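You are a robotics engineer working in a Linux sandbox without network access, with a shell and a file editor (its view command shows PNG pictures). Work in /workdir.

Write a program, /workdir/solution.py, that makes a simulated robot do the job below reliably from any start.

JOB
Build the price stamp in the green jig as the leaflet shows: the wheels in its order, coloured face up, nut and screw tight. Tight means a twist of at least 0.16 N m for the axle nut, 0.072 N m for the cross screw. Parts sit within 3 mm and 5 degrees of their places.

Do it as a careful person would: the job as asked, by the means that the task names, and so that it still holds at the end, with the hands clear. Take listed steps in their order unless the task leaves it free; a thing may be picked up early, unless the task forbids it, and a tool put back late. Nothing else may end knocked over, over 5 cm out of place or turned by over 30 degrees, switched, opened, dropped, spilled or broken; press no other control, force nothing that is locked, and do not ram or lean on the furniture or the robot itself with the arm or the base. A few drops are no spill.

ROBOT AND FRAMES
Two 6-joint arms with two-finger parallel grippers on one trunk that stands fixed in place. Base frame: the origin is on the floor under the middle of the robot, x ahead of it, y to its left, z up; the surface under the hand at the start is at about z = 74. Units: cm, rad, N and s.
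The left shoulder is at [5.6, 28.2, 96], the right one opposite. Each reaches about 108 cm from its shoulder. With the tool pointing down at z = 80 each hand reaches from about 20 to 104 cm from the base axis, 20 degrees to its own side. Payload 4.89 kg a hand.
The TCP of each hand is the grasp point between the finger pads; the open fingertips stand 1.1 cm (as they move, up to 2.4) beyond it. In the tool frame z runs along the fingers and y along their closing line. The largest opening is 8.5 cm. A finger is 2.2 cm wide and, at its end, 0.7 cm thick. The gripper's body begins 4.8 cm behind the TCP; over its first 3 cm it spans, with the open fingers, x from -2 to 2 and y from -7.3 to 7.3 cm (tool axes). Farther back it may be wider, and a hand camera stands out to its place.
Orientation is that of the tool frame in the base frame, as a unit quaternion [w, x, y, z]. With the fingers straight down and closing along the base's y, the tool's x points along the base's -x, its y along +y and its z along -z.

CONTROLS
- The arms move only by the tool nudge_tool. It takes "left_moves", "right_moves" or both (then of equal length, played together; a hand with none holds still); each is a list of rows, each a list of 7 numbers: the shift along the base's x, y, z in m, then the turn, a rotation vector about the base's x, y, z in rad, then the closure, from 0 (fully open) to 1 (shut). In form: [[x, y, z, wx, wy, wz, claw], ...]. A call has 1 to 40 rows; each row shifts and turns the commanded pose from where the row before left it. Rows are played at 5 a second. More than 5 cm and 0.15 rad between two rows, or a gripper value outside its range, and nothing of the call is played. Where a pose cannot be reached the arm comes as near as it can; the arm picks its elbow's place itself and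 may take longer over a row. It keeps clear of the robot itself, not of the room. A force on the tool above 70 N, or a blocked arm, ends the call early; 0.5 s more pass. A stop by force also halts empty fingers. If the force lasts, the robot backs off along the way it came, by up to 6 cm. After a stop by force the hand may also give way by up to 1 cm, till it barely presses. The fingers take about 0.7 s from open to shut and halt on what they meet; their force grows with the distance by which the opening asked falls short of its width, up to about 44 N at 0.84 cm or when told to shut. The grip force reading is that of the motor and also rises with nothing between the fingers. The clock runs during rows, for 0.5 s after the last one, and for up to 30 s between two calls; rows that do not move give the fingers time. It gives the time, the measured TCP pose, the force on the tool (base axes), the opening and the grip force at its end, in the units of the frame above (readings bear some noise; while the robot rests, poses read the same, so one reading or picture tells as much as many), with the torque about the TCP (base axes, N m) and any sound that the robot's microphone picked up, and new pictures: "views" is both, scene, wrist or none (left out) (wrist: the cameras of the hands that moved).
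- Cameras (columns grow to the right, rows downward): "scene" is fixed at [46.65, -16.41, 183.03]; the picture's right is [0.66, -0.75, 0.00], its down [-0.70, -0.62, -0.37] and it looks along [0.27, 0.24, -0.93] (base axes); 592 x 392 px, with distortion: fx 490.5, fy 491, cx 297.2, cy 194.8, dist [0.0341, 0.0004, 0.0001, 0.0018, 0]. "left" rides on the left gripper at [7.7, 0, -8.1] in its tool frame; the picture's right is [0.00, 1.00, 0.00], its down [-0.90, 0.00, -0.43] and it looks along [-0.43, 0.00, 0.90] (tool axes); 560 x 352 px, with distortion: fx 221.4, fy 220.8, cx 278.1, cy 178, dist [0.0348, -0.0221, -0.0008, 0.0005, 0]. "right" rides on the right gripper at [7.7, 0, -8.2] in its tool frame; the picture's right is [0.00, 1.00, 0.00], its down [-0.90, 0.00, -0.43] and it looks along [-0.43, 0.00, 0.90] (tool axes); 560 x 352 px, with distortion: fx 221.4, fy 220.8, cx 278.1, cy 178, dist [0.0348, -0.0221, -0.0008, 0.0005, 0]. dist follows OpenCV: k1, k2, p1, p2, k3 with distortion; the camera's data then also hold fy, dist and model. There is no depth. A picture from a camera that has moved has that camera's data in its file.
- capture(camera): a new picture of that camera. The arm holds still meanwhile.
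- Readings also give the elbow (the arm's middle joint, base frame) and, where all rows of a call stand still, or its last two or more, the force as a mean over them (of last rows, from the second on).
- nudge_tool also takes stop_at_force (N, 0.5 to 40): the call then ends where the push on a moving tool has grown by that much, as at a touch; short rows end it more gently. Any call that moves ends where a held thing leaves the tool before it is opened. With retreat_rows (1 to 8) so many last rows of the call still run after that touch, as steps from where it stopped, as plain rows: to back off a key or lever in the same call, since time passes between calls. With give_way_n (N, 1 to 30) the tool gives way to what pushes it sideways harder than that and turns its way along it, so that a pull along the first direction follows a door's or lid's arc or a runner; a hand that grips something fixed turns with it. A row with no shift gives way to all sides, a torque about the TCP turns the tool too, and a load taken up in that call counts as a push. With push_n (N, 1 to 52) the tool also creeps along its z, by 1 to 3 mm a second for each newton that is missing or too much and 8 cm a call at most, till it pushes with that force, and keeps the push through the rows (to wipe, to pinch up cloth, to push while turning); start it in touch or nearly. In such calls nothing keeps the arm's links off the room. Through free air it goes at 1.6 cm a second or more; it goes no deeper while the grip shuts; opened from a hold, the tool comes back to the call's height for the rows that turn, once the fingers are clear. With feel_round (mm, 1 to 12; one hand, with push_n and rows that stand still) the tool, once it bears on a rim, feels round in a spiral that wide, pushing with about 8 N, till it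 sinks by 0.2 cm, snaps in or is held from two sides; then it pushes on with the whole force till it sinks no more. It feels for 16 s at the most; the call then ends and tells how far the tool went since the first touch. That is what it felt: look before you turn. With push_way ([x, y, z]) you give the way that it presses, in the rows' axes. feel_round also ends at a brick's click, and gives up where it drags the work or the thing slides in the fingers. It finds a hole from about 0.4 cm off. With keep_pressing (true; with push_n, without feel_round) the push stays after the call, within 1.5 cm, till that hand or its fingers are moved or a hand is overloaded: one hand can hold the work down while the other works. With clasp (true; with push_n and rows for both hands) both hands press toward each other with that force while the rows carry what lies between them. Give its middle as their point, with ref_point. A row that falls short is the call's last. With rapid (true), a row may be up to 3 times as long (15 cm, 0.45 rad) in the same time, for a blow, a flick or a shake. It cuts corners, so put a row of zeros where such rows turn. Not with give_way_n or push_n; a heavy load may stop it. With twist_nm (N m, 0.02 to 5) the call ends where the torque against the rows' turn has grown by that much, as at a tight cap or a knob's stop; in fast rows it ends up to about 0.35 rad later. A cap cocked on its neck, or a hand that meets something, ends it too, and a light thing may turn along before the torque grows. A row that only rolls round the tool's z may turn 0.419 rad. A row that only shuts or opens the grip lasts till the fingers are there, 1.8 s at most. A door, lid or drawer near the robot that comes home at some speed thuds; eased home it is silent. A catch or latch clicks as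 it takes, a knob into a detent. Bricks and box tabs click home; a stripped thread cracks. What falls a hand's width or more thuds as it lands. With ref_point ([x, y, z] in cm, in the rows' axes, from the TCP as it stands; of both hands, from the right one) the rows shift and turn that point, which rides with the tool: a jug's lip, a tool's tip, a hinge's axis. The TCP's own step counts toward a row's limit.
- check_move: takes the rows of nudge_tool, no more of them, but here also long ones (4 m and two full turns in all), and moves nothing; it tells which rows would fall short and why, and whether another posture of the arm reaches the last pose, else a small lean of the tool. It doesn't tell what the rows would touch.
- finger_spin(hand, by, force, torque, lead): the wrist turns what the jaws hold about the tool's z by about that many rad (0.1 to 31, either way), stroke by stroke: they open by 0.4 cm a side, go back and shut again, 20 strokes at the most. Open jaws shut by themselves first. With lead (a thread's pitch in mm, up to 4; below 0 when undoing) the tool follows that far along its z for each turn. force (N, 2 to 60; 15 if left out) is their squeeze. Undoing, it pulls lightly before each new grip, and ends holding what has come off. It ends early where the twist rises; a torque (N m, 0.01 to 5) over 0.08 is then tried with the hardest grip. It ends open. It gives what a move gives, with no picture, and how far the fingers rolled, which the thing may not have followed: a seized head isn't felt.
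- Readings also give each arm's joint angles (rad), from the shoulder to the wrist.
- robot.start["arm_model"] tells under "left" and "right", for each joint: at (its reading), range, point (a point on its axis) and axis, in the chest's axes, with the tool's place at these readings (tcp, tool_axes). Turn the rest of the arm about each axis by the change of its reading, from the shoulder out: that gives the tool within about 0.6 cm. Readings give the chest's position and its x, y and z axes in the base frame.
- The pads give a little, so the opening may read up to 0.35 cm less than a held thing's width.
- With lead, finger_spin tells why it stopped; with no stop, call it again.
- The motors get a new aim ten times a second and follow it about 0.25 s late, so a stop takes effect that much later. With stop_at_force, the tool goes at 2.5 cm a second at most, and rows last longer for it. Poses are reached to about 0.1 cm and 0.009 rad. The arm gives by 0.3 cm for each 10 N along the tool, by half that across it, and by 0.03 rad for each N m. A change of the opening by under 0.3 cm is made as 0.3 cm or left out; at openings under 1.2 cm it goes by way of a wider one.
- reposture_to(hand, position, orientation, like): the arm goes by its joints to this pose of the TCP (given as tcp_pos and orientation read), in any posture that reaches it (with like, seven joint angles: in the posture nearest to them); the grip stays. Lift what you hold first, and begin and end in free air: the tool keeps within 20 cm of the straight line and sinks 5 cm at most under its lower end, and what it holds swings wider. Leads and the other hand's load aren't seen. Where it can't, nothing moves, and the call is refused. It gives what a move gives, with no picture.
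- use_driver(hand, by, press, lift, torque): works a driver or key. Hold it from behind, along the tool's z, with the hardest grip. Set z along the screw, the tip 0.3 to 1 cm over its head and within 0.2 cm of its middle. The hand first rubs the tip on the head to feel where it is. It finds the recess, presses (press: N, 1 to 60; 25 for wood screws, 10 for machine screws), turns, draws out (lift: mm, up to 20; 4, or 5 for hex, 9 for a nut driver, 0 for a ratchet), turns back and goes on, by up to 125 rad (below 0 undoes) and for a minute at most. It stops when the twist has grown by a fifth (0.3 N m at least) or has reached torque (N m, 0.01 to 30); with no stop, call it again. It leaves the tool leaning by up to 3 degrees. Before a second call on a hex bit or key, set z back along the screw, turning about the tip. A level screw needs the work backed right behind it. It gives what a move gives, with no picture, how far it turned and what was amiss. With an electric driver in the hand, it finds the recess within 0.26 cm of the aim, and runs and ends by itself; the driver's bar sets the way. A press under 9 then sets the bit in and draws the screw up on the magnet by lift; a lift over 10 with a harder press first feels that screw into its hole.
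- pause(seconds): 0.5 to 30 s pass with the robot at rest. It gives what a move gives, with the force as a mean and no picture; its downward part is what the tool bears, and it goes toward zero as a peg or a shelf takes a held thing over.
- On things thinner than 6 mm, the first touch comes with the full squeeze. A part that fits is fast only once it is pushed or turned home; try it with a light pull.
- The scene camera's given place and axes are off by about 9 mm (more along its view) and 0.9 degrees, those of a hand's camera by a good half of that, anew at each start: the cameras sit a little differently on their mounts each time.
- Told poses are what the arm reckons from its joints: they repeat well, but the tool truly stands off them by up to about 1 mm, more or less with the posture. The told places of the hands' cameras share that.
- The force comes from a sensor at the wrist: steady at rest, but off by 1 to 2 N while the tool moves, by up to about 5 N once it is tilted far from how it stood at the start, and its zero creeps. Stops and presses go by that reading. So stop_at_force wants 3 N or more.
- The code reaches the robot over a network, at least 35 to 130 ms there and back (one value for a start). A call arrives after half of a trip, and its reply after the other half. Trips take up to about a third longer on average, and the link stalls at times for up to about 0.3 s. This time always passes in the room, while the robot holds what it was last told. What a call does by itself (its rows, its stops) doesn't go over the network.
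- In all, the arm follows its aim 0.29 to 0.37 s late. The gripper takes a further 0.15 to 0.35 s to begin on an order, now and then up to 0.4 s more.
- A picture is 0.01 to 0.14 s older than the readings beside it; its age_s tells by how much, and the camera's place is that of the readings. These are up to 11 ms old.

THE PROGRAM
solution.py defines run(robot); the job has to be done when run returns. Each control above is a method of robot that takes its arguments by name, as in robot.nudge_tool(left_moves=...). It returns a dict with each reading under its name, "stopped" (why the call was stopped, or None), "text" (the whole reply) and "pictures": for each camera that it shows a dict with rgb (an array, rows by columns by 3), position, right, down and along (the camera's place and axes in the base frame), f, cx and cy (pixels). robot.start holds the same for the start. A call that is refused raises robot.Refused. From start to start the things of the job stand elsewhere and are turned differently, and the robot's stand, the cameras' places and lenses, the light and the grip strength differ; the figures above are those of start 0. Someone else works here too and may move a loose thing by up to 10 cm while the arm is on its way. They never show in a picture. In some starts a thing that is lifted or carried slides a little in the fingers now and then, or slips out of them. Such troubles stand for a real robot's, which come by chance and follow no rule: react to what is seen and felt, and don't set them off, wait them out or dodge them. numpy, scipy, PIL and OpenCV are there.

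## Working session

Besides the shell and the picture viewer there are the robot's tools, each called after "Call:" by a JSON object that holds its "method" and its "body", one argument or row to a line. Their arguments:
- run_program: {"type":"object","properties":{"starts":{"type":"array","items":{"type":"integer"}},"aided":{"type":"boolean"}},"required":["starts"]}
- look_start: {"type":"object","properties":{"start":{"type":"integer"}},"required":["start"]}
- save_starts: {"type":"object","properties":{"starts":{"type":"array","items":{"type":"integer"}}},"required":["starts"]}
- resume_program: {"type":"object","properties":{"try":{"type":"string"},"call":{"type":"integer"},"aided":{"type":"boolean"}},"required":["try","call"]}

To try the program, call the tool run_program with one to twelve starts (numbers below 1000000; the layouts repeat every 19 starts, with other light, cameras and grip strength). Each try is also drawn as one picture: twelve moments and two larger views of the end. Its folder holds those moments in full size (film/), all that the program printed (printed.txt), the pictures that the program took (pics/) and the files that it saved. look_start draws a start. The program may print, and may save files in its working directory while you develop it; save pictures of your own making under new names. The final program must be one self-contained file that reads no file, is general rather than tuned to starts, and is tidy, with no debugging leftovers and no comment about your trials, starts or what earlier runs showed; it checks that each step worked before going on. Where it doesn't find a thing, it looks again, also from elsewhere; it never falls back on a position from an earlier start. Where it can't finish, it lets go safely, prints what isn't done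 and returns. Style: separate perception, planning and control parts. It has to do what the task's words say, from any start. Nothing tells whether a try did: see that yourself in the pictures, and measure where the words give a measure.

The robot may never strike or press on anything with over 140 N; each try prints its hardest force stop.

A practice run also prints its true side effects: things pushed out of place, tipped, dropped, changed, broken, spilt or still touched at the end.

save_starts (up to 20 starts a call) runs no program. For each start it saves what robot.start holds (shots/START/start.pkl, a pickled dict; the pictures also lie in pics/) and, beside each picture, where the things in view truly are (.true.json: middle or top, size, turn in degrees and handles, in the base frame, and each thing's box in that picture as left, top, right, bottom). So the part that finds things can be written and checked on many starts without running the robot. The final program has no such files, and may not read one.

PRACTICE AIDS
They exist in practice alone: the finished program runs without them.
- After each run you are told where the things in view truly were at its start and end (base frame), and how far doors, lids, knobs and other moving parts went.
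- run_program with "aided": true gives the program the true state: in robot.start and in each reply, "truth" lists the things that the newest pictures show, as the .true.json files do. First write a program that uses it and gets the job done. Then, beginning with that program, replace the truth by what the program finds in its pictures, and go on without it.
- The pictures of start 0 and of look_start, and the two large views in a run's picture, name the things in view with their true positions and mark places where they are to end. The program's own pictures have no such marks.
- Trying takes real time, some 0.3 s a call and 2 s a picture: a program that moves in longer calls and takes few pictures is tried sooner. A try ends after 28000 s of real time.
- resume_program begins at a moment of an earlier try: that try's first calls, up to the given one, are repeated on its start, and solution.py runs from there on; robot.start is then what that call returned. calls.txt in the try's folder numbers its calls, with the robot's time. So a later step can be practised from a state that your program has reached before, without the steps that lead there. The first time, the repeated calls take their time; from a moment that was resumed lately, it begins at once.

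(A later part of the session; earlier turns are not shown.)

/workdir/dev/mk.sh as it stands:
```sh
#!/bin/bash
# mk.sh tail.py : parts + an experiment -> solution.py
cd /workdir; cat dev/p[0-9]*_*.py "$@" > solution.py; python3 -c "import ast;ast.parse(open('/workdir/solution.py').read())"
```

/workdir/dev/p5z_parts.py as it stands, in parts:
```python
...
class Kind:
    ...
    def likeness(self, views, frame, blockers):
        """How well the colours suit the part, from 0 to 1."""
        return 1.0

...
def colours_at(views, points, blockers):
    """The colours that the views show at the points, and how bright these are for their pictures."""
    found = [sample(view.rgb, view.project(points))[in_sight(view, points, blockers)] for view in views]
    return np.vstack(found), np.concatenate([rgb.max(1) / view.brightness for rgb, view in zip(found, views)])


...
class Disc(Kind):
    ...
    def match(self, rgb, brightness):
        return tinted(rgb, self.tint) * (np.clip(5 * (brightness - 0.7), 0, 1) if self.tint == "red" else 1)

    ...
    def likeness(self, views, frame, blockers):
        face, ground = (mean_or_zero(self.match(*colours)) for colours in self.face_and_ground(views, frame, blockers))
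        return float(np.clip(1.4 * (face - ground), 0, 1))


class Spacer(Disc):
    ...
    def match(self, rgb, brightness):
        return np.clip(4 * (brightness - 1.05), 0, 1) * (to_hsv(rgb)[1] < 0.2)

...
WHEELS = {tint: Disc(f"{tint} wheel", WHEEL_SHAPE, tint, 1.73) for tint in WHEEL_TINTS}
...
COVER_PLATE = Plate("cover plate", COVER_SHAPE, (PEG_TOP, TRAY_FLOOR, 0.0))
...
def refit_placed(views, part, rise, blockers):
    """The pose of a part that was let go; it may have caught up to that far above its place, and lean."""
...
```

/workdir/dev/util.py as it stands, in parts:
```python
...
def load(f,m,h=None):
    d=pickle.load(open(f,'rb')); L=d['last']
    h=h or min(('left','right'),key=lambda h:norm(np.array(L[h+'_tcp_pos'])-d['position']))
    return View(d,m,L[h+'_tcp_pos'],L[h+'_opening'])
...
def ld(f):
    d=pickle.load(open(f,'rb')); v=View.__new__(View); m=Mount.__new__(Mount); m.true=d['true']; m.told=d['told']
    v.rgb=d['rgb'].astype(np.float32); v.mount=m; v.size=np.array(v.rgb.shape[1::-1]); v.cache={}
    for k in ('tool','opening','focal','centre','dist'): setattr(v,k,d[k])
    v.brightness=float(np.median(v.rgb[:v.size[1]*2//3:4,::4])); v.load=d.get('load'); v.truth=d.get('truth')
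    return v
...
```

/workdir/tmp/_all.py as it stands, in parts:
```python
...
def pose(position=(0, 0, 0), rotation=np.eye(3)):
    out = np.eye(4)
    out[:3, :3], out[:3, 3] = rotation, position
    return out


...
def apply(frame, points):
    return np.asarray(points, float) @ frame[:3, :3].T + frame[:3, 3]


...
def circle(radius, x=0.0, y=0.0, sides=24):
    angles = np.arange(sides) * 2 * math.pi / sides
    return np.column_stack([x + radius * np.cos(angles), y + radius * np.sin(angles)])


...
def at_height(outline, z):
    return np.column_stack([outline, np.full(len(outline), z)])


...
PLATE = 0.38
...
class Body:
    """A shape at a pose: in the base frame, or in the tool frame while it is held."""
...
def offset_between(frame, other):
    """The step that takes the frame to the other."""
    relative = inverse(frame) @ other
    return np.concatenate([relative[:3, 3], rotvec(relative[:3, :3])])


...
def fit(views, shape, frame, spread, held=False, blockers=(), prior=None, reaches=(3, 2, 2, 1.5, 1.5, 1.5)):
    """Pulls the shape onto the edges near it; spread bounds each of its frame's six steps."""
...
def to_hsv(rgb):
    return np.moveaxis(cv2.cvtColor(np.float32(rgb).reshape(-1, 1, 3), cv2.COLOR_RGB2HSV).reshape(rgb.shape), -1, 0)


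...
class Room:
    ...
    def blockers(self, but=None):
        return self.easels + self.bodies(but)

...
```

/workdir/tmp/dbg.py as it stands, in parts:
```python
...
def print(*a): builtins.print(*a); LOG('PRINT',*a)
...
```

```bash
cd /workdir; cat dev/p4_fitting.py tmp/dbg.py tmp/lg.sh tmp/rs.sh; ls runs | tail -30
```

```text
# ======================================================================================
# Perception: fitting models to the edges in pictures
# ======================================================================================

@dataclass(eq=False)
class Body:
    """A shape at a pose: in the base frame, or in the tool frame while it is held."""
    shape: Shape
    frame: np.ndarray
    support: float = 0.0

    @property
    def points(self):
        return apply(self.frame, self.shape.points)

    @property
    def middle(self):
        return apply(self.frame, (self.shape.corners.min(0) + self.shape.corners.max(0)) / 2)

    def hides(self, eye, points, margin):
        back = inverse(self.frame)
        return self.shape.hides(apply(back, eye), apply(back, points), margin)


def in_sight(view, points, blockers=()):
    """Which points lie in the picture, with neither the fingers nor a blocker before them."""
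    pixels = view.project(points)
    seen = np.all((pixels > 4) & (pixels < view.size - 5), 1)
    for body in (Body(hand_shape(round(view.opening, 1)), view.tool), *blockers):
        seen[seen] = ~body.hides(view.eye, points[seen], 0.06)
    return seen


def seen_outline(view, shape, frame, blockers=()):
    """The outline's points and tangents that the view shows, in the shape's frame."""
    index = shape.outline(apply(inverse(frame), view.eye))
    index = index[in_sight(view, apply(frame, shape.points[index]), blockers)]
    return shape.points[index], shape.tangents[index]


def pixel_tangents(view, points, tangents):
    pixels = view.project(points)
    return pixels, unit(view.project(points + 0.02 * tangents) - pixels)


def edge_field(rgb, blur, floor=3.0):
    """Per pixel, a vector at twice the edge's angle, near unit length on clear edges."""
    gx, gy = (cv2.Sobel(rgb, cv2.CV_32F, *order, scale=0.125) for order in ((1, 0), (0, 1)))
    xx, yy, xy = (cv2.GaussianBlur(np.sum(product, 2), (0, 0), blur) for product in (gx * gx, gy * gy, gx * gy))
    return np.dstack([yy - xx, -2 * xy]) / (xx + yy + floor ** 2)[..., None]


def doubled(directions):
    x, y = directions[..., 0], directions[..., 1]
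    return np.stack([x * x - y * y, 2 * x * y], -1)


def shift_scores(view, shape, frame, shifts, blockers=(), blur=0.8):
    """How well the outline lies on edges for each shift of the frame, from -1 to 1."""
    points, tangents = seen_outline(view, shape, frame, blockers)
    if len(points) < 8:
        return np.zeros(len(shifts))
    stride = 1 + len(points) // 150
    points, tangents = apply(frame, points[::stride]), tangents[::stride] @ frame[:3, :3].T
    directions = doubled(pixel_tangents(view, points, tangents)[1])
    if blur not in view.cache:
        view.cache[blur] = edge_field(view.rgb, blur)
    found = sample(view.cache[blur], view.project(points + shifts[:, None]))
    return np.sum(found * directions, 2).mean(1)


def detail_scores(view, shape, frame, shifts, blockers=(), blur=0.8):
    """How much of the colourless fine detail round a small shape its silhouette covers for each shift, from 0 to 1."""
    if "detail" not in view.cache:
        grey = np.clip(view.rgb.mean(2), 0, 255)
        detail = np.minimum(abs(np.log((grey + 10) / (cv2.medianBlur(np.uint8(grey), 11) + np.float32(10)))), 0.4)
        view.cache["detail"] = detail * ~coloured(cv2.GaussianBlur(view.rgb, (0, 0), blur), 1)
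    body = Body(shape, frame)
    if not in_sight(view, body.middle[None], blockers)[0]:
        return np.zeros(len(shifts))
    centre = view.project(body.middle)
    around = centre + shift_grid(round(1.4 * view.focal[0] / norm(view.eye - body.middle)), 1)[:, :2]
    inside = around[body.hides(view.eye, view.eye + 100 * view.rays(around), 0.02)]
    found = sample(view.cache["detail"], inside + (view.project(body.middle + shifts) - centre)[:, None])
    return found.mean(1) / max(0.05, np.sort(sample(view.cache["detail"], around))[-len(inside):].mean())


def shift_grid(reach, step, heights=(0.0,)):
    ticks = np.arange(-round(reach / step), round(reach / step) + 1) * step
    return np.array([(x, y, z) for x in ticks for y in ticks for z in heights])


def best_guesses(views, shape, frames, shifts, count=1, blockers=(), blur=0.8, measures=(shift_scores,)):
    """The best shift of each frame; the best few of these."""
    ranked = []
    for frame in frames:
        scores = sum(measure(view, shape, frame, shifts, blockers, blur) for view in views for measure in measures)
        ranked.append((scores.max(), shifted(frame, shifts[scores.argmax()])))
    return [frame for _, frame in sorted(ranked, key=lambda entry: -entry[0])[:count]]


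def nearest_edges(view, points, tangents, reach):
    """For each outline point: the edge pixel next to it, the outline's normal, and a weight."""
    pixels, along = pixel_tangents(view, points, tangents)
    across = along[:, ::-1] * (-1, 1)
    offsets = np.arange(-reach - 1, reach + 1.01, 0.25)
    comb = pixels[:, None] + offsets[:, None] * across[:, None]
    profile = sum(sample(view.rgb, comb + k * along[:, None], cv2.INTER_CUBIC) for k in (-1, 0, 1)) / 3
    slope = np.linalg.norm(profile[:, 4:] - profile[:, :-4], axis=2)
    before, middle, after, offsets = slope[:, :-2], slope[:, 1:-1], slope[:, 2:], offsets[3:-3]
    merit = ((middle >= before) & (middle > after)) * np.minimum(middle, 25) * np.exp(-1.4 * (offsets / reach) ** 2)
    best = merit.argmax(1)
    a, b, c, merit = (values[np.arange(len(points)), best] for values in (before, middle, after, merit))
    offset = offsets[best] + 0.25 * np.clip(0.5 * (a - c) / np.minimum(a - 2 * b + c, -1e-6), -1, 1)
    return pixels + across * offset[:, None], across, np.where(merit > 0, np.clip((b - 3) / 10, 0, 1), 0)


def offset_between(frame, other):
    """The step that takes the frame to the other."""
    relative = inverse(frame) @ other
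    return np.concatenate([relative[:3, 3], rotvec(relative[:3, :3])])


def robust_step(jacobian, misses, weights, scale, spread, strayed):
    """A least-squares step that plays down outliers and is tied to a prior."""
    prior = (0.5 / np.maximum(spread, 1e-5)) ** 2
    step = np.zeros(len(prior))
    for _ in range(4):
        trust = weights / (1 + ((misses - jacobian @ step) / scale) ** 2)
        step = np.linalg.solve(jacobian.T @ (jacobian * trust[:, None]) + np.diag(prior),
                               jacobian.T @ (trust * misses) - prior * strayed)
    return step


def pose_jacobian(view, frame, points, across):
    """How the points' pixels move across the outline with each of the frame's six steps."""
    pixels = view.project(apply(frame, points))
    moved = view.project(np.array([apply(stepped(frame, step), points) for step in np.eye(6) * 1e-4]))
    return np.sum((moved - pixels) * across, 2).T / 1e-4


def fit(views, shape, frame, spread, held=False, blockers=(), prior=None, reaches=(3, 2, 2, 1.5, 1.5, 1.5)):
    """Pulls the shape onto the edges near it; spread bounds each of its frame's six steps."""
    prior = frame if prior is None else prior
    for reach in reaches:
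        rows = []
        for view in views:
            place = view.tool @ frame if held else frame
            points, tangents = seen_outline(view, shape, place, blockers)
            if len(points) >= 8:
                edges, across, weights = nearest_edges(view, apply(place, points), tangents @ place[:3, :3].T, reach)
                misses = np.sum((edges - view.project(apply(place, points))) * across, 1)
                rows.append((pose_jacobian(view, place, points, across), misses, weights))
        if not rows:
            return Body(shape, frame)
        jacobian, misses, weights = (np.concatenate(column) for column in zip(*rows))
        step = robust_step(jacobian, misses, weights, reach / 4, np.array(spread), offset_between(prior, frame))
        frame = stepped(frame, step)
    return Body(shape, frame, float(np.mean(np.minimum(2 * weights, 1) * (np.abs(misses) < 0.7))))


def mount_step(views, frame, marks, spread, prior):
    """One step for the camera's mount and the jig's pose, from (points, pixels, normals, weights) per view."""
    mount, rows = views[0].mount, []
    start = mount.true
    for view, (points, pixels, across, weights) in zip(views, marks):
        world = apply(frame, points)
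        here, by_mount = view.project(world), []
        for step in np.eye(6) * 1e-4:
            mount.true = stepped(start, step)
            by_mount.append(np.sum((view.project(world) - here) * across, 1) / 1e-4)
        mount.true = start
        rows.append((np.column_stack([pose_jacobian(view, frame, points, across), *by_mount]),
                     np.sum((pixels - here) * across, 1), weights))
    jacobian, misses, weights = (np.concatenate(column) for column in zip(*rows))
    strayed = np.concatenate([offset_between(prior, frame), offset_between(mount.told, start)])
    scale = max(0.35, float(np.median(np.abs(misses))))
    step = robust_step(jacobian, misses, weights, scale, np.array([*spread, 1, 1, 1, 0.02, 0.02, 0.02]), strayed)
    mount.true = stepped(start, step[6:])
    return stepped(frame, step[:6])


def calibrate(views, frame):
    """Finds the camera's true mount, and the jig with it, from varied views of the jig."""
    turns = [stepped(frame, [0, 0, 0, 0, 0, angle]) for angle in (-0.04, 0, 0.04)]
    shifts, spread, prior = shift_grid(2.4, 0.24, (-1.2, -0.6, 0, 0.6, 1.2)), (3, 3, 0.004, 0, 0, 0.2), frame
    guesses = [best_guesses([view], JIG_SHAPE, turns, shifts, blur=1.3)[0] for view in views]
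    alone = [fit([view], JIG_SHAPE, guess, (1, 1, 1, 0.02, 0.02, 0.05)) for view, guess in zip(views, guesses)]
    marks = []
    for view, body in zip(views, alone):
        points, tangents = seen_outline(view, JIG_SHAPE, body.frame)
        pixels, along = pixel_tangents(view, apply(body.frame, points), tangents @ body.frame[:3, :3].T)
        marks.append((points, pixels, along[:, ::-1] * (-1, 1), np.full(len(points), body.support ** 2)))
    for _ in range(6):
        frame = mount_step(views, frame, marks, spread, prior)
    for reach in (2.5, 2, 1.5, 1.5, 1.5):
        outlines = [seen_outline(view, JIG_SHAPE, frame) for view in views]
        marks = [(points, *nearest_edges(view, apply(frame, points), tangents @ frame[:3, :3].T, reach))
                 for view, (points, tangents) in zip(views, outlines)]
        frame = mount_step(views, frame, marks, spread, prior)
    return fit(views, JIG_SHAPE, frame, (0.1, 0.1, 0, 0, 0, 0.01), reaches=(1.5,))




# ---- dev logging (not part of the final program)
import pickle, time, builtins, traceback
np.set_printoptions(precision=2,suppress=True,linewidth=200)
_log=open('log.txt','w'); _S={'t':0,'truth':{},'n':0,'views':[]}
def LOG(*a): builtins.print('%6.0f #%d'%(_S['t'],_S['n']),*a,file=_log,flush=True)
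def print(*a): builtins.print(*a); LOG('PRINT',*a)
def show(F): return '%s y%.1f l%.1f'%(F[:3,3],np.degrees(yaw_of(F)),np.degrees(lean_of(F)))
def showt(T): h,s=split_axes(T[:3,:3]); return '%s h%.0f t%.0f'%(T[:3,3],np.degrees(h),np.degrees(norm(s)))
class Rec:
    def __init__(s,robot): s.r=robot; s.start=robot.start; s.Refused=robot.Refused
    def __getattr__(s,k):
        def f(**kw):
            r=getattr(s.r,k)(**kw); _S['n']+=1; _S['t']=r.get('t',_S['t'])
            st=r.get('stopped')
            if st and 'changed by as much' not in st: LOG('   STOP',k,st[:150])
            for line in r.get('text','').split('\n'):
                if any(w in line.lower() for w in ('sound','heard','thud','click','crack','short')): LOG('   TEXT',line[:200])
            if k=='finger_spin':
                h=kw['hand']; LOG('   spin',r.get('fingers rolled'),r.get('strokes'),r[h+'_tcp_pos'],r[h+'_wrist_force'],r[h+'_torque'],'op',r[h+'_opening'])
            if k=='use_driver':
                h=kw['hand']; LOG('   driver',r[h+'_tcp_pos'],r[h+'_wrist_force'],r[h+'_torque'],'op',r[h+'_opening'],' / '.join(l for l in r['text'].split('\n') if not l.startswith(('left_','right_','chest','t:','left joints','right joints'))))
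            _S.setdefault('tz',[]).append((r.get('left_torque') or [0]*3)[2])
            if r.get('truth'): _S['truth']=r['truth']
            return r
        return f
def wrapm(owner,name,after=None,before=None):
    old=getattr(owner,name) if not isinstance(owner,dict) else owner[name]
    static=not isinstance(owner,dict) and isinstance(owner.__dict__[name],staticmethod)
    def new(*a,**k):
        if before: before(*a,**k)
        t0=time.process_time()
        r=old(*a,**k)
        _S['dt']=time.process_time()-t0
        if after: after(r,*a,**k)
        return r
    if isinstance(owner,dict): owner[name]=new
    else: setattr(owner,name,staticmethod(new) if static else new)
def near_truth(p):
    if not _S['truth']: return ''
    t=min(_S['truth'],key=lambda t:norm(np.array(t['centre'])-p)); return '| true %s %s y%s l%s'%(t['name'],t['centre'],t['yaw'],t['tilt'])
def _look(v,arm):
    v.hand=arm.hand; v.n=_S['n']
    pickle.dump(dict(rgb=np.clip(v.rgb,0,255).astype(np.uint8),tool=v.tool,opening=v.opening,focal=v.focal,centre=v.centre,dist=v.dist,true=v.mount.true,told=v.mount.told,load=arm.load and arm.load.frame,truth=_S['truth']),open('w%04d.pkl'%v.n,'wb'))
_G=globals()
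wrapm(Arm,'look',_look)
wrapm(Arm,'take',None,lambda a,p,s,f:LOG('  at',showt(a.tool)))
wrapm(Arm,'grip',lambda r,a,o:o==0 and LOG('  shut',a.hand,a.opening,'gf',a.reading('gripper_force')))
wrapm(Arm,'lower',lambda r,a,b,w:LOG('    lower','touch' if r else 'free',a.tool[:3,3],'over last %.2f'%(a.tool[2,3]-w[-1]) if w else '','op',a.opening))
wrapm(Scout,'get_bearings',lambda r,s:LOG('jig',show(s.room.jig.frame),'%.2f'%s.room.jig.support,'easel',show(s.room.easels[0].frame),'walls',[round(o,1) for n,o in s.room.walls]))
wrapm(Scout,'read_leaflet',lambda r,s:LOG('order',r))
wrapm(Scout,'survey',lambda r,s,*a:LOG('survey',a,[v.n for v in s.survey_views]))
wrapm(Kind,'grounded',lambda r,k,vs,*a:LOG(' seen',k.name,show(r.frame),'s%.2f'%r.support,[v.n for v in vs],near_truth(r.middle)))
wrapm(HandleBlock,'grounded',lambda r,k,vs,*a:LOG(' seen',k.name,show(r.frame),'s%.2f'%r.support,[v.n for v in vs],near_truth(r.middle)))
wrapm(_G,'fit',lambda r,vs,sh,f,sp,**k:sp[:3]==(.1,.1,.02) and LOG('  again',(r.frame-f)[:3,3],'s%.2f'%r.support) or sp[:3]==(.3,.3,.01) and LOG('  stamp',(r.frame-f)[:3,3],'s%.2f'%r.support))
wrapm(_G,'refit_placed',lambda r,vs,p,rise,b:p.shape is COVER_SHAPE and not rise and LOG('  cover',show(r.frame),'s%.2f'%r.support,near_truth(r.middle)))
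wrapm(Scout,'check',lambda r,s,p,*a:LOG('  check',show(r[0].frame),'off',offset_between(p.frame,r[0].frame)[:3],'s%.2f'%r[0].support,[v.n for v in r[1]],near_truth(r[0].middle)))
wrapm(_G,'candidates',lambda r,k,vs,*a:LOG(' leads',k.name,len(vs),[(np.round(b.middle[:2]).tolist(),round(b.support,2)) for b in r[:4]],'%.0fs'%_S['dt']))
wrapm(_G,'plan_grasp',lambda g,room,arms,step,plate,part,cl:LOG(' grasp',g.arm.hand,showt(g.tool),'w',g.pinch.width,'direct' if g.direct else 'STAGE','leeway %.2f'%Rig(g.arm,g.pinch.opening).leeway(g.tool,np.vstack([room.points(part),cl])),len(cl),'%.1fs'%_S['dt']))
wrapm(_G,'plan_laying',lambda r,*a:LOG(' lay at',showt(r),'%.1fs'%_S['dt']))
wrapm(_G,'refit_held',lambda r,v,l:LOG('  held',v.n,(r.frame-l.frame)[:3,3],np.degrees(rotvec(r.frame[:3,:3]@l.frame[:3,:3].T)),'s%.2f'%r.support))
wrapm(Builder,'aim',lambda r,b,step,arm:LOG('  goal',showt(r),'seat',show(r@arm.load.frame)))
wrapm(Builder,'nest',lambda r,a,g:LOG('  nest %.2f'%r,a.reading('wrist_force')))
_named={id(v):k for k,v in list(_G.items()) if isinstance(v,(Shape,Kind,Pinch,type)) and not k.startswith('_') and getattr(v,'__module__',None)==Shape.__module__}
_named.update({id(v):('W',k) for k,v in WHEELS.items()})
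class _P(pickle.Pickler):
    def persistent_id(s,o): return 'ROBOT' if isinstance(o,Rec) else _named.get(id(o))
class _U(pickle.Unpickler):
    def persistent_load(s,k): return s.robot if k=='ROBOT' else WHEELS[k[1]] if isinstance(k,tuple) else _G[k]
def _step(b,step,m):
    LOG('STEP',step.kind.name,'' if m else 'aside')
    if m:
        vs=b.scout.survey_views; keep=[(v.rgb,v.cache) for v in vs]; replies=[a.reply for a in b.arms]
        for v in vs: v.rgb=np.clip(v.rgb,0,255).astype(np.uint8); v.cache={}
        for a in b.arms: a.reply={k:x for k,x in a.reply.items() if k.startswith(a.hand)}
        with open('ck%04d.pkl'%_S['n'],'wb') as f: _P(f).dump(b)
        for v,(rgb,c) in zip(vs,keep): v.rgb=rgb; v.cache=c
        for a,r in zip(b.arms,replies): a.reply=r
def restore(robot,path):
    with open(path,'rb') as f: u=_U(f); u.robot=robot; b=u.load()
    for v in b.scout.survey_views: v.rgb=v.rgb.astype(np.float32)
    fresh=assembly_steps(['red','blue','blue','yellow','yellow']); b.steps=fresh[-len(b.steps)-(b.steps[-1].kind is not SCREWDRIVER):]; b.__dict__.setdefault('first_places',{}); b.__dict__.setdefault('screw_tight',False)
    _S['n']=int(path[-8:-4]); return b
wrapm(Builder,'persist',None,_step)
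_run=run
def run(robot):
    try:
        if 'RESUME' in _G:
            b=restore(Rec(robot),RESUME)
            try: b.assemble(); print('built')
            except (Setback,Impasse) as e: print('Stopped',e)
            b.stand_back()
        else: _run(Rec(robot))
    except Exception: LOG(traceback.format_exc()); raise
#!/bin/bash
# lg.sh RUN [from] [to]: condensed log
cat /workdir/runs/$1*/log.txt | grep -v -e "  at \[" -e "lower free" -e " again " | sed -e 's/^ *[0-9]* #//' -e 's/np.float64//g' -e 's/  */ /g' -e 's/ l0.0//' -e 's/| true [a-z ]*/T/' | cut -c1-${W:-150} | sed -n "${2:-1},${3:-9999}p"
#!/bin/bash
# rs.sh RUNFOLDER CALL [tails]: build solution.py that goes on from that checkpoint
cd /workdir; printf "\nRESUME='/workdir/runs/$1/ck%04d.pkl'\n" $2 > tmp/res.py; ls runs/$1/ck$(printf %04d $2).pkl; shift; shift; dev/mk.sh tmp/dbg.py tmp/res.py "$@"
015_start18
016_start0
017_start0
018_start0
019_start0
020_start0
021_start0
021_start12
021_start2
022_start2
023_start2
024_start2
025_start2
026_start2
027_start2
028_start39
028_start41
028_start42
028_start43
028_start44
028_start45
029_start41
029_start43
029_start46
029_start47
029_start48
029_start49
029_start50
029_start51
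030_start49
```

```bash
cd /workdir; W=170 tmp/lg.sh 029_start47 | awk '/STEP blue/{c++} c>=1' | head -120
```

```text
282 STEP blue wheel 
282 leads blue wheel 12 [([52.0, 30.0], 0.94), ([63.0, -9.0], 0.82)] 4s
286 seen blue wheel [52.38 30.17 74. ] y11.5 s0.91 [284, 286] T[52.4, 30.1, 74.4] y-61.0 l0
286 grasp left [52.38 30.17 76.4 ] h-19 t0 w 3.95 direct leeway 1.23 1 0.4s
297 shut left 4.01 gf 27.6
300 held 300 [0.02 0.06 0. ] [-0.01 0.12 -0.29] s0.82
300 stamp [ 0.06 0.11 -0. ] s0.72
300 goal [74.69 3.72 79.03] h-91 t0 seat [74.75 3.69 76.65] y-60.0
305 lower touch [74.65 3.78 85.88] over last 6.85 op 4.01
311 lower touch [74.79 3.75 84. ] over last 4.97 op 4.01
325 check [74.94 3.65 76.51] y-60.9 l1.4 off [ 0.07 0.25 -0.15] s0.91 [323, 325] T[74.8, 3.6, 77.1] y-132.0 l0
325 grasp left [74.88 3.65 78.9 ] h-1 t1 w 3.95 direct leeway -0.30 2709 9.9s
329 PRINT blue wheel: the left arm was held up on its way; trying again
329 leads blue wheel 12 [([63.0, -9.0], 0.82)] 4s
334 seen blue wheel [62.5 -9.41 74. ] y-1.6 s0.87 [332, 334] T[62.6, -9.5, 74.4] y-109.0 l0
334 grasp right [62.5 -9.41 76.4 ] h13 t0 w 3.95 direct leeway 0.52 166 0.9s
343 PRINT blue wheel: it is no longer where it was seen; trying again
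349 seen blue wheel [61.48 -8.92 74.5 ] y26.3 s0.00 [347, 349] T[61.7, -0.8, 74.4] y-118.0 l0
349 leads blue wheel 1 [([62.0, -1.0], 0.91)] 0s
353 seen blue wheel [61.57 -0.73 74. ] y25.3 s0.87 [351, 353] T[61.7, -0.8, 74.4] y-118.0 l0
353 grasp right [61.57 -0.73 76.4 ] h-5 t0 w 3.95 direct leeway 1.36 830 0.4s
364 shut right 4.01 gf 27.1
367 held 367 [0.01 0.04 0.01] [ 0.03 0.09 -0.25] s0.84
367 stamp [ 0.11 0.01 -0. ] s0.84
367 goal [74.75 3.61 79.09] h-90 t0 seat [74.8 3.59 76.65] y-60.2
369 lower touch [74.72 3.59 84.05] over last 4.96 op 4.01
375 lower touch [74.81 3.58 84.05] over last 4.96 op 4.01
381 lower touch [74.68 3.61 84.04] over last 4.95 op 4.01
384 lower touch [74.68 3.62 80.05] over last 0.96 op 4.01
390 lower touch [74.72 3.61 80.05] over last 0.96 op 4.01
396 lower touch [74.63 3.64 80.05] over last 0.96 op 4.01
402 lower touch [74.77 3.7 80.03] over last 0.94 op 4.01
408 lower touch [74.71 3.57 80.05] over last 0.96 op 4.01
414 lower touch [74.72 3.67 80.04] over last 0.95 op 4.01
419 lower touch [74.69 3.61 80.05] over last 0.96 op 4.01
427 check [74.69 3.51 77.44] y-61.4 l0.9 off [ 0.07 -0.03 0.79] s0.82 [425, 427] T[74.7, 3.5, 78.0] y156.0 l0
427 grasp right [74.67 3.53 79.84] h-61 t1 w 3.95 direct leeway 0.02 2678 9.8s
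438 shut right 3.95 gf 27.1
441 held 441 [-0.12 0.05 -0. ] [ 0.25 -0.46 -0.53] s0.87
441 stamp [ 0.09 -0.04 0. ] s0.86
441 goal [74.71 3.61 79.14] h-91 t1 seat [74.78 3.54 76.65] y-90.3
446 lower touch [74.74 3.6 83.92] over last 4.78 op 3.95
449 lower touch [74.83 3.62 83.95] over last 4.81 op 3.95
455 lower touch [74.73 3.63 83.92] over last 4.78 op 3.95
461 lower touch [74.76 3.67 83.94] over last 4.80 op 3.95
464 lower touch [74.72 3.54 79.93] over last 0.79 op 3.95
470 lower touch [74.77 3.52 79.95] over last 0.81 op 3.95
475 lower touch [74.66 3.53 79.94] over last 0.80 op 3.95
481 lower touch [74.78 3.59 79.96] over last 0.82 op 3.95
485 lower touch [74.7 3.5 79.93] over last 0.79 op 3.91
489 lower touch [74.69 3.61 79.95] over last 0.81 op 3.91
493 lower touch [74.79 3.49 79.94] over last 0.80 op 3.91
501 check [74.82 3.51 77.42] y-88.2 l0.5 off [0.07 0.13 0.77] s0.82 [499, 501] T[74.8, 3.4, 78.0] y127.0 l0
501 grasp right [74.8 3.51 79.81] h62 t1 w 3.95 direct leeway -0.00 2838 9.5s
509 shut right 4.05 gf 27.9
512 held 512 [-0.04 0.04 -0. ] [-0.15 -1.04 1.04] s0.86
512 stamp [ 0.14 -0.03 -0. ] s0.87
512 goal [74.78 3.56 79.08] h-91 t1 seat [74.82 3.56 76.65] y118.4
514 lower touch [74.83 3.51 85.69] over last 6.61 op 4.05
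520 lower touch [74.91 3.52 85.71] over last 6.63 op 4.05
526 lower touch [74.81 3.5 79.86] over last 0.78 op 4.05
532 lower touch [74.84 3.51 79.86] over last 0.78 op 4.05
535 lower touch [74.75 3.52 79.86] over last 0.78 op 4.05
540 lower touch [74.84 3.57 79.87] over last 0.79 op 4.05
544 lower touch [74.79 3.46 79.88] over last 0.80 op 4.05
549 lower touch [74.81 3.59 79.87] over last 0.79 op 4.05
553 lower touch [74.85 3.43 79.86] over last 0.78 op 4.05
561 check [74.8 3.47 77.46] y116.1 l1.0 off [-0.15 -0.05 0.81] s0.81 [559, 561] T[74.9, 3.4, 78.0] y-25.0 l0
561 grasp right [74.83 3.5 79.86] h-64 t1 w 3.95 direct leeway 0.10 2783 4.5s
572 shut right 4.01 gf 27.8
575 held 575 [-0.07 0.05 -0. ] [-0.39 -0.77 -1.33] s0.83
575 stamp [ 0.16 -0.03 0. ] s0.86
575 goal [74.82 3.61 79.09] h-91 t1 seat [74.85 3.55 76.65] y91.0
579 lower touch [74.86 3.61 79.87] over last 0.78 op 3.95
582 lower touch [74.88 3.59 79.89] over last 0.80 op 3.95
588 lower touch [74.8 3.6 79.91] over last 0.82 op 3.95
594 lower touch [74.87 3.66 79.89] over last 0.80 op 3.95
599 lower touch [74.83 3.55 79.88] over last 0.79 op 3.95
604 lower touch [74.81 3.69 79.88] over last 0.79 op 3.95
608 lower touch [74.85 3.56 79.89] over last 0.80 op 3.95
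616 check [74.85 3.5 77.44] y91.9 l0.1 off [-0.08 -0.16 0.78] s0.80 [614, 616] T[74.9, 3.4, 78.0] y-53.0 l0
616 grasp right [74.84 3.5 79.83] h62 t0 w 3.95 direct leeway 0.04 2789 7.3s
625 shut right 4.05 gf 28.2
628 held 628 [-0.09 0.05 -0. ] [ 0.16 -1.2 0.61] s0.80
628 stamp [ 0.15 -0.03 0. ] s0.87
628 goal [74.78 3.55 79.11] h-91 t1 seat [74.84 3.55 76.65] y-61.1
633 lower touch [74.76 3.57 85.79] over last 6.68 op 4.05
639 lower touch [74.92 3.65 85.78] over last 6.67 op 4.05
645 lower touch [74.64 3.52 85.8 ] over last 6.69 op 4.05
651 lower touch [74.77 3.66 85.78] over last 6.67 op 4.05
657 lower touch [74.72 3.42 79.89] over last 0.78 op 4.05
663 lower touch [74.74 3.44 79.9 ] over last 0.79 op 4.05
667 lower touch [74.67 3.44 79.9 ] over last 0.79 op 4.05
671 lower touch [74.77 3.49 79.9 ] over last 0.79 op 4.05
677 lower touch [74.7 3.4 79.9] over last 0.79 op 4.05
681 lower touch [74.7 3.49 79.9 ] over last 0.79 op 4.05
687 lower touch [74.75 3.4 79.89] over last 0.78 op 4.05
695 check [74.77 3.47 77.42] y-63.6 l1.4 off [0.14 0.02 0.77] s0.81 [693, 695] T[74.8, 3.4, 78.0] y156.0 l0
695 grasp right [74.77 3.52 79.82] h-64 t1 w 3.95 direct leeway 0.03 2744 8.5s
706 shut right 3.95 gf 27.8
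709 held 709 [-0.09 0.04 -0. ] [-0.16 -0.22 -2.53] s0.83
709 stamp [ 0.09 -0.05 0. ] s0.84
709 goal [74.74 3.65 79.1 ] h-91 t0 seat [74.78 3.53 76.65] y-88.2
712 lower touch [74.7 3.61 83.84] over last 4.74 op 3.95
718 lower touch [74.75 3.66 83.87] over last 4.77 op 3.95
721 lower touch [74.67 3.61 83.85] over last 4.75 op 3.95
726 lower touch [74.74 3.67 83.83] over last 4.73 op 3.95
732 lower touch [74.71 3.56 83.84] over last 4.74 op 3.95
735 lower touch [74.7 3.67 83.84] over last 4.74 op 3.95
741 lower touch [74.79 3.55 83.85] over last 4.75 op 3.95
749 check [74.75 3.55 77.41] y-89.0 l0.4 off [0.04 0.07 0.76] s0.81 [747, 749] T[74.8, 3.5, 78.0] y125.0 l0
749 grasp right [74.74 3.53 79.8 ] h61 t0 w 3.95 direct leeway 0.01 2702 8.5s
757 shut right 4.05 gf 27.4
760 held 760 [-0.07 0.06 -0.01] [-0.04 -1.22 1.34] s0.83
760 stamp [0.09 0.01 0. ] s0.85
760 goal [74.72 3.59 79.11] h-91 t1 seat [74.78 3.59 76.65] y118.0
762 lower touch [74.74 3.53 85.64] over last 6.53 op 4.05
768 lower touch [74.8 3.58 85.69] over last 6.58 op 4.05
774 lower touch [74.68 3.61 85.74] over last 6.63 op 4.05
777 lower touch [74.81 3.54 83.86] over last 4.75 op 4.05
```

```bash
cd /workdir; grep -n "#32[0-9] " runs/029_start47/log.txt | cut -c1-250; sed -n '322,331p' runs/029_start47/calls.txt | cut -c1-300; grep -h "  check" runs/02[89]*/log.txt | sed -e 's/.*off//' -e 's/\[[0-9]*, [0-9]*\]//' | cut -c1-100 | awk '{print}' | python3 -c "
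import sys,re,collections
import numpy as np
d=collections.defaultdict(list)
for l in sys.stdin:
    m=re.match(r'\s*\[(.*?)\] s([\d.]+)\s*\| true ([a-z ]+) \[',l)
    if not m: continue
    o=[float(x) for x in m.group(1).split()]
    d[m.group(3)].append((np.hypot(o[0],o[1]),o[2],float(m.group(2))))
for k,v in d.items():
    v=np.array(v); print(k,len(v),'lat',np.round(np.percentile(v[:,0],[50,90,100]),2),'z',np.round(np.percentile(v[:,1],[0,10,50,90,100]),2),'s',np.round(np.percentile(v[:,2],[0,10,50]),2))
"
```

```text
91:   633 #325   check [74.94  3.65 76.51] y-60.9 l1.4 off [ 0.07  0.25 -0.15] s0.91 [323, 325] | true type wheel [74.8, 3.6, 77.1] y-132.0 l0
92:   633 #325  grasp left [74.88  3.65 78.9 ] h-1 t1 w 3.95 direct leeway -0.30 2709 9.9s
93:   651 #329 PRINT blue wheel: the left arm was held up on its way; trying again
94:   651 #329  leads blue wheel 12 [([63.0, -9.0], 0.82)] 4s
322 629.4 s nudge_tool
323 629.5 s capture
324 632.7 s nudge_tool
325 632.9 s capture
326 645.3 s nudge_tool
327 647.5 s nudge_tool
328 648.7 s nudge_tool
329 651.4 s nudge_tool
330 659.1 s nudge_tool
331 662.2 s nudge_tool
axle plate 15 lat [0.05 0.19 0.88] z [-0.04 -0.04  0.01  0.05  0.29] s [0.68 0.75 0.81]
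handle block 36 lat [0.08 0.15 0.2 ] z [-0.11 -0.07 -0.01  0.04  0.09] s [0.7  0.77 0.86]
type wheel 72 lat [0.08 0.16 0.26] z [-0.18 -0.14 -0.07  0.76  0.83] s [0.73 0.81 0.88]
spacer 49 lat [0.08 0.17 0.23] z [-0.18 -0.15 -0.08 -0.01  0.06] s [0.89 0.92 0.99]
cover plate 12 lat [0.06 0.1  0.1 ] z [-0.18 -0.15 -0.1  -0.04 -0.03] s [0.7  0.76 0.82]
axle nut 12 lat [0.06 0.08 0.09] z [-0.15 -0.11 -0.03  0.01  0.02] s [0.73 0.9  0.92]
cross screw 4 lat [0.11 0.17 0.2 ] z [-0.09 -0.06  0.02  0.13  0.18] s [0.45 0.56 0.8 ]
```

```bash
cd /workdir; cat dev/util.py; cat dev/p1_camera.py | sed -n 1,75p; sed -n 1,30p dev/p0_geometry.py
```

```text
import pickle,glob,sys,os,json
_src=''.join(open(f).read() for f in sorted(glob.glob('/workdir/dev/p[0-9]*_*.py')))
open('/workdir/tmp/_all.py','w').write(_src)
exec(compile(_src,'/workdir/tmp/_all.py','exec'))
np.set_printoptions(precision=3,suppress=True,linewidth=170)
def qpose(r,h):
    q=r[h+'_orientation']; return pose(r[h+'_tcp_pos'],Rotation.from_quat([q[1],q[2],q[3],q[0]]).as_matrix())
def mounts(start):
    s=pickle.load(open(f'/workdir/shots/{start}/start.pkl','rb'))
    return {h:Mount(qpose(s,h),s['pictures'][h]) for h in ('left','right')}
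def load(f,m,h=None):
    d=pickle.load(open(f,'rb')); L=d['last']
    h=h or min(('left','right'),key=lambda h:norm(np.array(L[h+'_tcp_pos'])-d['position']))
    return View(d,m,L[h+'_tcp_pos'],L[h+'_opening'])
def grid(ims,cols,out):
    H=max(i.shape[0] for i in ims);W=max(i.shape[1] for i in ims)
    ims=[np.clip(i,0,255).astype(np.uint8) for i in ims]
    ims=[np.dstack([i]*3) if i.ndim==2 else i for i in ims]
    ims=[cv2.copyMakeBorder(i,0,H-i.shape[0],0,W-i.shape[1],0) for i in ims]
    while len(ims)%cols: ims.append(ims[0]*0)
    cv2.imwrite(out,np.vstack([np.hstack(ims[i:i+cols]) for i in range(0,len(ims),cols)])[:,:,::-1])
def ortho(v,F,xr,yr,res,ticks=True):
    "plane z=0 of frame F; x to the right, y up"
    xs=np.arange(xr[0],xr[1],res); ys=np.arange(yr[1],yr[0],-res)
    X,Y=np.meshgrid(xs,ys)
    im=sample(v.rgb,v.project(apply(F,np.stack([X,Y,0*X],-1))),cv2.INTER_CUBIC)
    return im
def overlay(v,bodies,size=440,held=False,pad=10,gain=1.0,half=None):
    uvs=[]
    for b in bodies:
        F=v.tool@b.frame if held else b.frame
        p,_=seen_outline(v,b.shape,F); uvs.append(v.project(apply(F,p)))
    uv=np.vstack(uvs)
    if len(uv)==0: uv=v.project(apply(F,b.shape.corners))
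    c=(uv.min(0)+uv.max(0))/2; h=half or (uv.max(0)-uv.min(0)).max()/2+pad; k=size/2/h
    im=cv2.warpAffine(v.rgb*gain,np.array([[k,0,size/2-k*c[0]],[0,k,size/2-k*c[1]]]),(size,size),flags=cv2.INTER_CUBIC)
    im=np.clip(im,0,255).astype(np.uint8)
    for p in (uv-c)*k+size/2: cv2.circle(im,tuple(np.round(p).astype(int).tolist()),1,(255,0,255),-1)
    return np.ascontiguousarray(im[::-1,::-1])
def show(F): return '%s yaw %.2f lean %.2f'%(F[:3,3],np.degrees(yaw_of(F)),np.degrees(lean_of(F)))
def ld(f):
    d=pickle.load(open(f,'rb')); v=View.__new__(View); m=Mount.__new__(Mount); m.true=d['true']; m.told=d['told']
    v.rgb=d['rgb'].astype(np.float32); v.mount=m; v.size=np.array(v.rgb.shape[1::-1]); v.cache={}
    for k in ('tool','opening','focal','centre','dist'): setattr(v,k,d[k])
    v.brightness=float(np.median(v.rgb[:v.size[1]*2//3:4,::4])); v.load=d.get('load'); v.truth=d.get('truth')
    return v
def run_views(folder,tag='',ms=None):
    s=pickle.load(open(folder+'/start.pkl','rb'))
    ms=ms or {h:Mount(qpose(s,h),s['pictures'][h]) for h in ('left','right')}
    out=[]
    for f in sorted(glob.glob(folder+'/v[0-9]*_%s*.pkl'%tag)):
        d=pickle.load(open(f,'rb')); h=d['hand']; L=d['last']
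        v=View(d,ms[h],L[h+'_tcp_pos'],L[h+'_opening']); v.hand=h; v.truth=d.get('truth') or []; v.tag=os.path.basename(f)[5:-4]; v.file=f; out.append(v)
    return out,ms,s
def folder_of(S): return glob.glob('/workdir/runs/01[45]_start%d'%S)[0]
def truth_of(S):
    seen={}
    for f in sorted(glob.glob(f'/workdir/shots/{S}/pics/*.true.json')):
        for t in json.load(open(f))['things']: seen[(t['name'],tuple(t['centre']))]=t
    return list(seen.values())
def calibrated(S):
    vs,ms,s=run_views(folder_of(S)); c=pickle.load(open('/workdir/tmp/cal.pkl','rb'))[S]
    for h in ms: ms[h].true=c[h][0]
    return vs,c['left'][1],s


# ======================================================================================
# Perception: cameras
# ======================================================================================

class Mount:
    """Where a hand's camera sits on its tool, as told and as calibrated, and its white balance."""

    def __init__(self, tool, picture):
        axes = tool[:3, :3].T @ camera_axes(picture)
        self.told = pose(tool[:3, :3].T @ (picture["position"] - tool[:3, 3]), axes)
        self.true = self.told.copy()
        rgb = np.asarray(picture["rgb"], np.float32)[:len(picture["rgb"]) // 2] + 1
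        self.balance = 1 / np.median(rgb / rgb.mean(2, keepdims=True), axis=(0, 1))


def camera_axes(picture):
    u, _, vt = np.linalg.svd(np.column_stack([picture[k] for k in ("right", "down", "along")]))
    return u @ vt


class View:
    """A picture with its lens and the pose of the tool that carried the camera."""

    def __init__(self, picture, mount, tcp, opening):
        self.rgb = np.asarray(picture["rgb"], np.float32) * mount.balance
        self.mount, self.opening = mount, opening
        self.tool = pose(tcp, camera_axes(picture) @ mount.told[:3, :3].T)
        self.focal = np.array([picture["f"], picture.get("fy", picture["f"])], float)
        self.centre = np.array([picture["cx"], picture["cy"]], float)
        self.dist = np.array(picture.get("dist", np.zeros(5)), float)
        self.size = np.array(self.rgb.shape[1::-1])
        self.brightness = float(np.median(self.rgb[:self.size[1] * 2 // 3:4, ::4]))
        self.cache = {}

    @property
    def camera(self):
        return self.tool @ self.mount.true

    @property
    def eye(self):
        return self.camera[:3, 3]

    def project(self, points):
        """Pixels of base-frame points; far outside the picture for those out of sight."""
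        local = apply(inverse(self.camera), points)
        depth = np.maximum(local[..., 2], 1e-3)
        x, y = local[..., 0] / depth, local[..., 1] / depth
        r2 = x * x + y * y
        k1, k2, p1, p2, k3 = self.dist
        gain = 1 + r2 * (k1 + r2 * (k2 + r2 * k3))
        bent = np.stack([x * gain + 2 * p1 * x * y + p2 * (r2 + 2 * x * x),
                         y * gain + p1 * (r2 + 2 * y * y) + 2 * p2 * x * y], -1)
        limit = 1.3 * np.sum((self.size / 2 / self.focal) ** 2)
        return np.where((r2 < limit)[..., None], bent * self.focal + self.centre, -1000.0)

    def rays(self, pixels):
        pixels = np.asarray(pixels, float)
        lens = np.array([[self.focal[0], 0, self.centre[0]], [0, self.focal[1], self.centre[1]], [0, 0, 1]])
        flat = cv2.undistortPointsIter(pixels.reshape(-1, 1, 2), lens, self.dist, None, None,
                                       (cv2.TERM_CRITERIA_COUNT, 20, 0)).reshape(pixels.shape)
        return unit(np.concatenate([flat, np.ones_like(flat[..., :1])], -1) @ self.camera[:3, :3].T)

    def on_plane(self, pixels, height):
        rays = self.rays(pixels)
        return self.eye + rays * ((height - self.eye[2]) / np.minimum(rays[..., 2], -1e-3))[..., None]


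def sample(image, pixels, method=cv2.INTER_LINEAR):
    """The image's values at an array of pixels."""
    flat = pixels.reshape(-1, 2).astype(np.float32)
    rows = np.concatenate([flat, np.zeros((-len(flat) % 512, 2), np.float32)]).reshape(-1, 512, 2)
    values = cv2.remap(image, rows, None, method, borderMode=cv2.BORDER_REPLICATE)
    return values.reshape(-1, *image.shape[2:])[:len(flat)].reshape(pixels.shape[:-1] + image.shape[2:])
import contextlib
import functools
import itertools
import math
from dataclasses import dataclass

import cv2
import numpy as np
from scipy import ndimage
from scipy.spatial import cKDTree
from scipy.spatial.distance import cdist
from scipy.spatial.transform import Rotation

# ======================================================================================
# Geometry (cm, rad; poses are 4x4 matrices)
# ======================================================================================

EX, EY, EZ = np.eye(3)
DOWN = np.diag([-1.0, 1.0, -1.0])
rad = math.radians


def rot(vector):
    return cv2.Rodrigues(np.asarray(vector, float))[0]


def rotvec(matrix):
    return Rotation.from_matrix(matrix).as_rotvec()
```

```bash
cd /workdir; export OMP_NUM_THREADS=1 OPENBLAS_NUM_THREADS=1
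cat > tmp/t50.py <<'E'
exec(open('/workdir/dev/util.py').read())
import re,collections
class Rec: pass
_G=globals()
class _U(pickle.Unpickler):
    def persistent_load(s,k): return None if k=='ROBOT' else WHEELS[k[1]] if isinstance(k,tuple) else _G[k]
    def find_class(s,m,n):
        return _G[n] if n in _G and isinstance(_G[n],type) and not m.startswith(('numpy','builtins','scipy')) else super().find_class(m,n)
out=collections.defaultdict(list)
for run in sys.argv[1:]:
    log=open(run+'/log.txt').read().split('\n')
    last=None
    for l in log:
        m=re.search(r'check .*\[(\d+), (\d+)\]',l)
        if m: last=m.groups()
        m=re.search(r'#(\d+) STEP ([a-z ]+)',l)
        if m and last and 'aside' not in l and 'screw' not in l:
            b=_U(open(run+'/ck%04d.pkl'%int(m.group(1)),'rb')).load()
            st=b.steps[0]; vs=[ld(run+'/w%04d.pkl'%int(n)) for n in last]
            part=Body(st.kind.shape,b.plate@pose(st.seat))
            bl=b.room.blockers()
            r=refit_placed(vs,part,st.ledges[0],bl)
            o=offset_between(part.frame,r.frame)
            out[st.kind.name.split()[-1]].append((r.support,np.hypot(*o[:2]),o[2],st.kind.likeness(vs,r.frame,bl)))
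for k,v in out.items():
    print(k); print(np.array(sorted(v,reverse=True)[:8]))
E
time python3 tmp/t50.py runs/029_start4[1368] runs/029_start5*
```

```text
block
[[0.436 0.535 1.013 0.   ]
 [0.383 0.448 0.8   0.   ]
 [0.359 0.531 0.663 0.   ]
 [0.321 0.382 1.004 0.   ]
 [0.302 0.408 0.574 0.   ]
 [0.265 0.588 0.707 0.   ]]
wheel
[[ 0.603  0.496  0.116  0.   ]
 [ 0.601  0.388 -0.073  0.   ]
 [ 0.575  0.57  -0.143  0.105]
 [ 0.572  0.236 -0.516  0.101]
 [ 0.568  0.296 -0.118  0.   ]
 [ 0.562  0.062 -0.633  0.   ]
 [ 0.561  0.475 -0.03   0.158]
 [ 0.547  0.291 -0.367  0.   ]]
spacer
[[ 0.575  0.597  0.46   0.   ]
 [ 0.467  0.609  0.125  0.   ]
 [ 0.46   0.705  0.256  0.   ]
 [ 0.447  0.705 -0.024  0.   ]
 [ 0.394  0.579 -0.116  0.   ]
 [ 0.392  0.809 -0.254  0.   ]
 [ 0.382  0.745  0.06   0.   ]
 [ 0.364  0.525 -0.331  0.   ]]
plate
[[ 0.657  0.179 -0.456  1.   ]
 [ 0.656  0.071 -0.345  1.   ]
 [ 0.655  0.196 -0.452  1.   ]
 [ 0.644  0.212 -0.052  1.   ]
 [ 0.364  0.198 -0.41   1.   ]
 [ 0.322  0.3   -0.402  1.   ]]
nut
[[ 0.465  0.448 -0.194  0.012]
 [ 0.417  0.49  -0.182  0.   ]
 [ 0.396  0.487 -0.275  0.   ]
 [ 0.375  0.392 -0.198  0.   ]
 [ 0.351  0.447 -0.347  0.   ]
 [ 0.261  0.073 -0.036  0.   ]]
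real	1m5.259s
user	0m55.263s
sys	0m2.511s
```

```bash
cd /workdir; export OMP_NUM_THREADS=1 OPENBLAS_NUM_THREADS=1
cat > tmp/t51.py <<'E'
exec(open('/workdir/tmp/t50.py').read().split('out=')[0])
out=collections.defaultdict(list)
def bare(vs,frame,bl):
    rgb,_=colours_at(vs,apply(frame,at_height(circle(1.0),PLATE)),bl)
    return np.mean(to_hsv(rgb)[1]<0.25)
for run in sys.argv[1:]:
    log=open(run+'/log.txt').read().split('\n')
    last=None; prev=None
    for l in log:
        m=re.search(r'check .*\[(\d+), (\d+)\]',l)
        if m: last=m.groups()
        m=re.search(r'#(\d+) STEP ([a-z ]+)',l)
        if m and 'aside' not in l and 'driver' not in l:
            b=_U(open(run+'/ck%04d.pkl'%int(m.group(1)),'rb')).load()
            if last:
                vs=[ld(run+'/w%04d.pkl'%int(n)) for n in last]
                part=b.room.stamp[-1]; bl=b.room.blockers(part)
                r=fit(vs,part.shape,part.frame,(0.2, 0.2, 0.2, 0.03, 0.03, 0.1),blockers=bl)
                out[prev.name.split()[-1] if 'plate' not in prev.name else prev.name].append((bare(vs,r.frame,bl) if 'plate' in prev.name else prev.likeness(vs,r.frame,bl),r.support))
                if b.steps[0].kind is COVER_PLATE: out['absent cover'].append((bare(vs,b.plate@pose(b.steps[0].seat),b.room.blockers()),0))
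            prev=b.steps[0].kind
for k,v in out.items():
    print(k,len(v)); print(np.array(sorted(v)[:10]).T)
E
time python3 tmp/t51.py runs/029_start4[13689] runs/029_start5* runs/028_start4[245]
```

```text
axle plate 10
[[1.    1.    1.    1.    1.    1.    1.    1.    1.    1.   ]
 [0.745 0.755 0.781 0.789 0.801 0.807 0.812 0.819 0.865 0.889]]
block 10
[[1.    1.    1.    1.    1.    1.    1.    1.    1.    1.   ]
 [0.813 0.837 0.845 0.847 0.859 0.877 0.885 0.886 0.894 0.896]]
wheel 50
[[0.324 0.441 0.465 1.    1.    1.    1.    1.    1.    1.   ]
 [0.83  0.848 0.91  0.749 0.758 0.793 0.806 0.807 0.815 0.824]]
spacer 40
[[0.088 0.148 0.269 0.294 0.341 0.397 0.424 0.569 0.57  0.572]
 [1.    1.    0.963 1.    1.    1.    1.    0.964 0.987 1.   ]]
absent cover 10
[[0. 0. 0. 0. 0. 0. 0. 0. 0. 0.]
 [0. 0. 0. 0. 0. 0. 0. 0. 0. 0.]]
cover plate 10
[[1.    1.    1.    1.    1.    1.    1.    1.    1.    1.   ]
 [0.764 0.765 0.791 0.794 0.815 0.817 0.851 0.852 0.884 0.911]]
nut 10
[[1.    1.    1.    1.    1.    1.    1.    1.    1.    1.   ]
 [0.886 0.889 0.9   0.906 0.906 0.907 0.933 0.934 0.943 0.966]]
real	0m18.512s
user	0m12.376s
sys	0m1.135s
```

```bash
cd /workdir; for r in runs/02[89]*; do echo -n "$(basename $r): "; awk '/STEP cover/{c=1} /STEP axle nut/{c=0} c' $r/log.txt | grep -e "goal" -e check | sed -e 's/.*seat//' -e 's/.*check//' -e 's/  */ /g' -e 's/| true cover plate//' | tr '\n' ' '; echo -n " pecks "; awk '/STEP cross/{c=1} /STEP screwd/{c=0} c' $r/log.txt | grep -c "lower touch"; done | cut -c1-260
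```

```text
028_start39:  [74.89 13.51 81.57] y-90.0 l0.0  [74.84 13.53 81.51] y-89.3 l1.6 off [-0.06 0.01 -0.07] s0.70 [622, 624]  [74.9, 11.2, 81.8] y-90.0 l2  pecks 8
028_start41:  [69.78 8.55 81.57] y-89.6 l0.0  [69.73 8.52 81.55] y-89.0 l1.2 off [ 0.05 -0.09 -0.03] s0.89 [579, 581]  [69.8, 6.2, 81.8] y-89.0 l2  pecks 10
028_start42:  [74.7 8.62 81.58] y-89.3 l0.0  [74.69 8.66 81.49] y-88.7 l1.6 off [-0.03 -0.04 -0.09] s0.82 [575, 577]  [74.8, 6.3, 81.8] y-89.0 l2  pecks 11
028_start43:  pecks 0
028_start44:  [64.82 3.41 81.57] y-89.8 l0.0  [64.76 3.44 81.48] y-89.3 l1.5 off [ 0.04 -0.08 -0.09] s0.77 [547, 549]  [64.8, 1.2, 81.8] y-90.0 l2  pecks 3
028_start45:  [74.83 3.41 81.58] y-89.5 l0.0  [74.81 3.47 81.39] y-88.8 l1.6 off [ 0.03 0. -0.18] s0.76 [507, 509]  [74.9, 1.2, 81.8] y-89.0 l2  pecks 6
029_start41:  [69.82 8.52 81.58] y-90.0 l0.0  [69.8 8.52 81.48] y-90.1 l1.8 off [-0.03 -0.03 -0.1 ] s0.91 [559, 561]  [69.8, 6.3, 81.8] y-90.0 l2  pecks 5
029_start43:  [69.79 8.44 81.57] y-89.6 l0.0  [69.82 8.47 81.42] y-88.9 l1.6 off [ 0.06 0.08 -0.15] s0.79 [593, 595]  [69.9, 6.2, 81.8] y-89.0 l2  pecks 2
029_start46:  [64.85 3.45 81.57] y-90.0 l0.0  [64.83 3.48 81.46] y-89.6 l1.9 off [ 0.03 0.02 -0.1 ] s0.82 [514, 516]  [64.8, 1.2, 81.8] y-90.0 l2  pecks 3
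029_start47:  pecks 0
029_start48:  [64.75 13.51 81.57] y-89.4 l0.0  [64.74 13.51 81.52] y-89.5 l1.6 off [ 0.03 -0.01 -0.05] s0.85 [502, 504]  [64.8, 11.2, 81.8] y-90.0 l2  pecks 4
029_start49:  [69.83 18.48 81.58] y-89.5 l0.0  [69.82 18.55 81.47] y-89.5 l1.8 off [-0.01 0.07 -0.11] s0.88 [554, 556]  [69.8, 16.3, 81.8] y-90.0 l2  pecks 12
029_start50:  [79.79 8.44 81.58] y-89.6 l0.0  [79.76 8.54 81.53] y-88.9 l0.5 off [-0.06 -0.06 -0.04] s0.79 [598, 600]  [79.9, 6.2, 81.8] y-89.0 l0  pecks 8
029_start51:  [64.88 8.52 81.57] y-90.5 l0.0  [64.83 8.47 81.43] y-90.0 l1.5 off [ 0.04 0.05 -0.15] s0.85 [519, 521]  [64.8, 6.2, 81.8] y-90.0 l2  pecks 8
```

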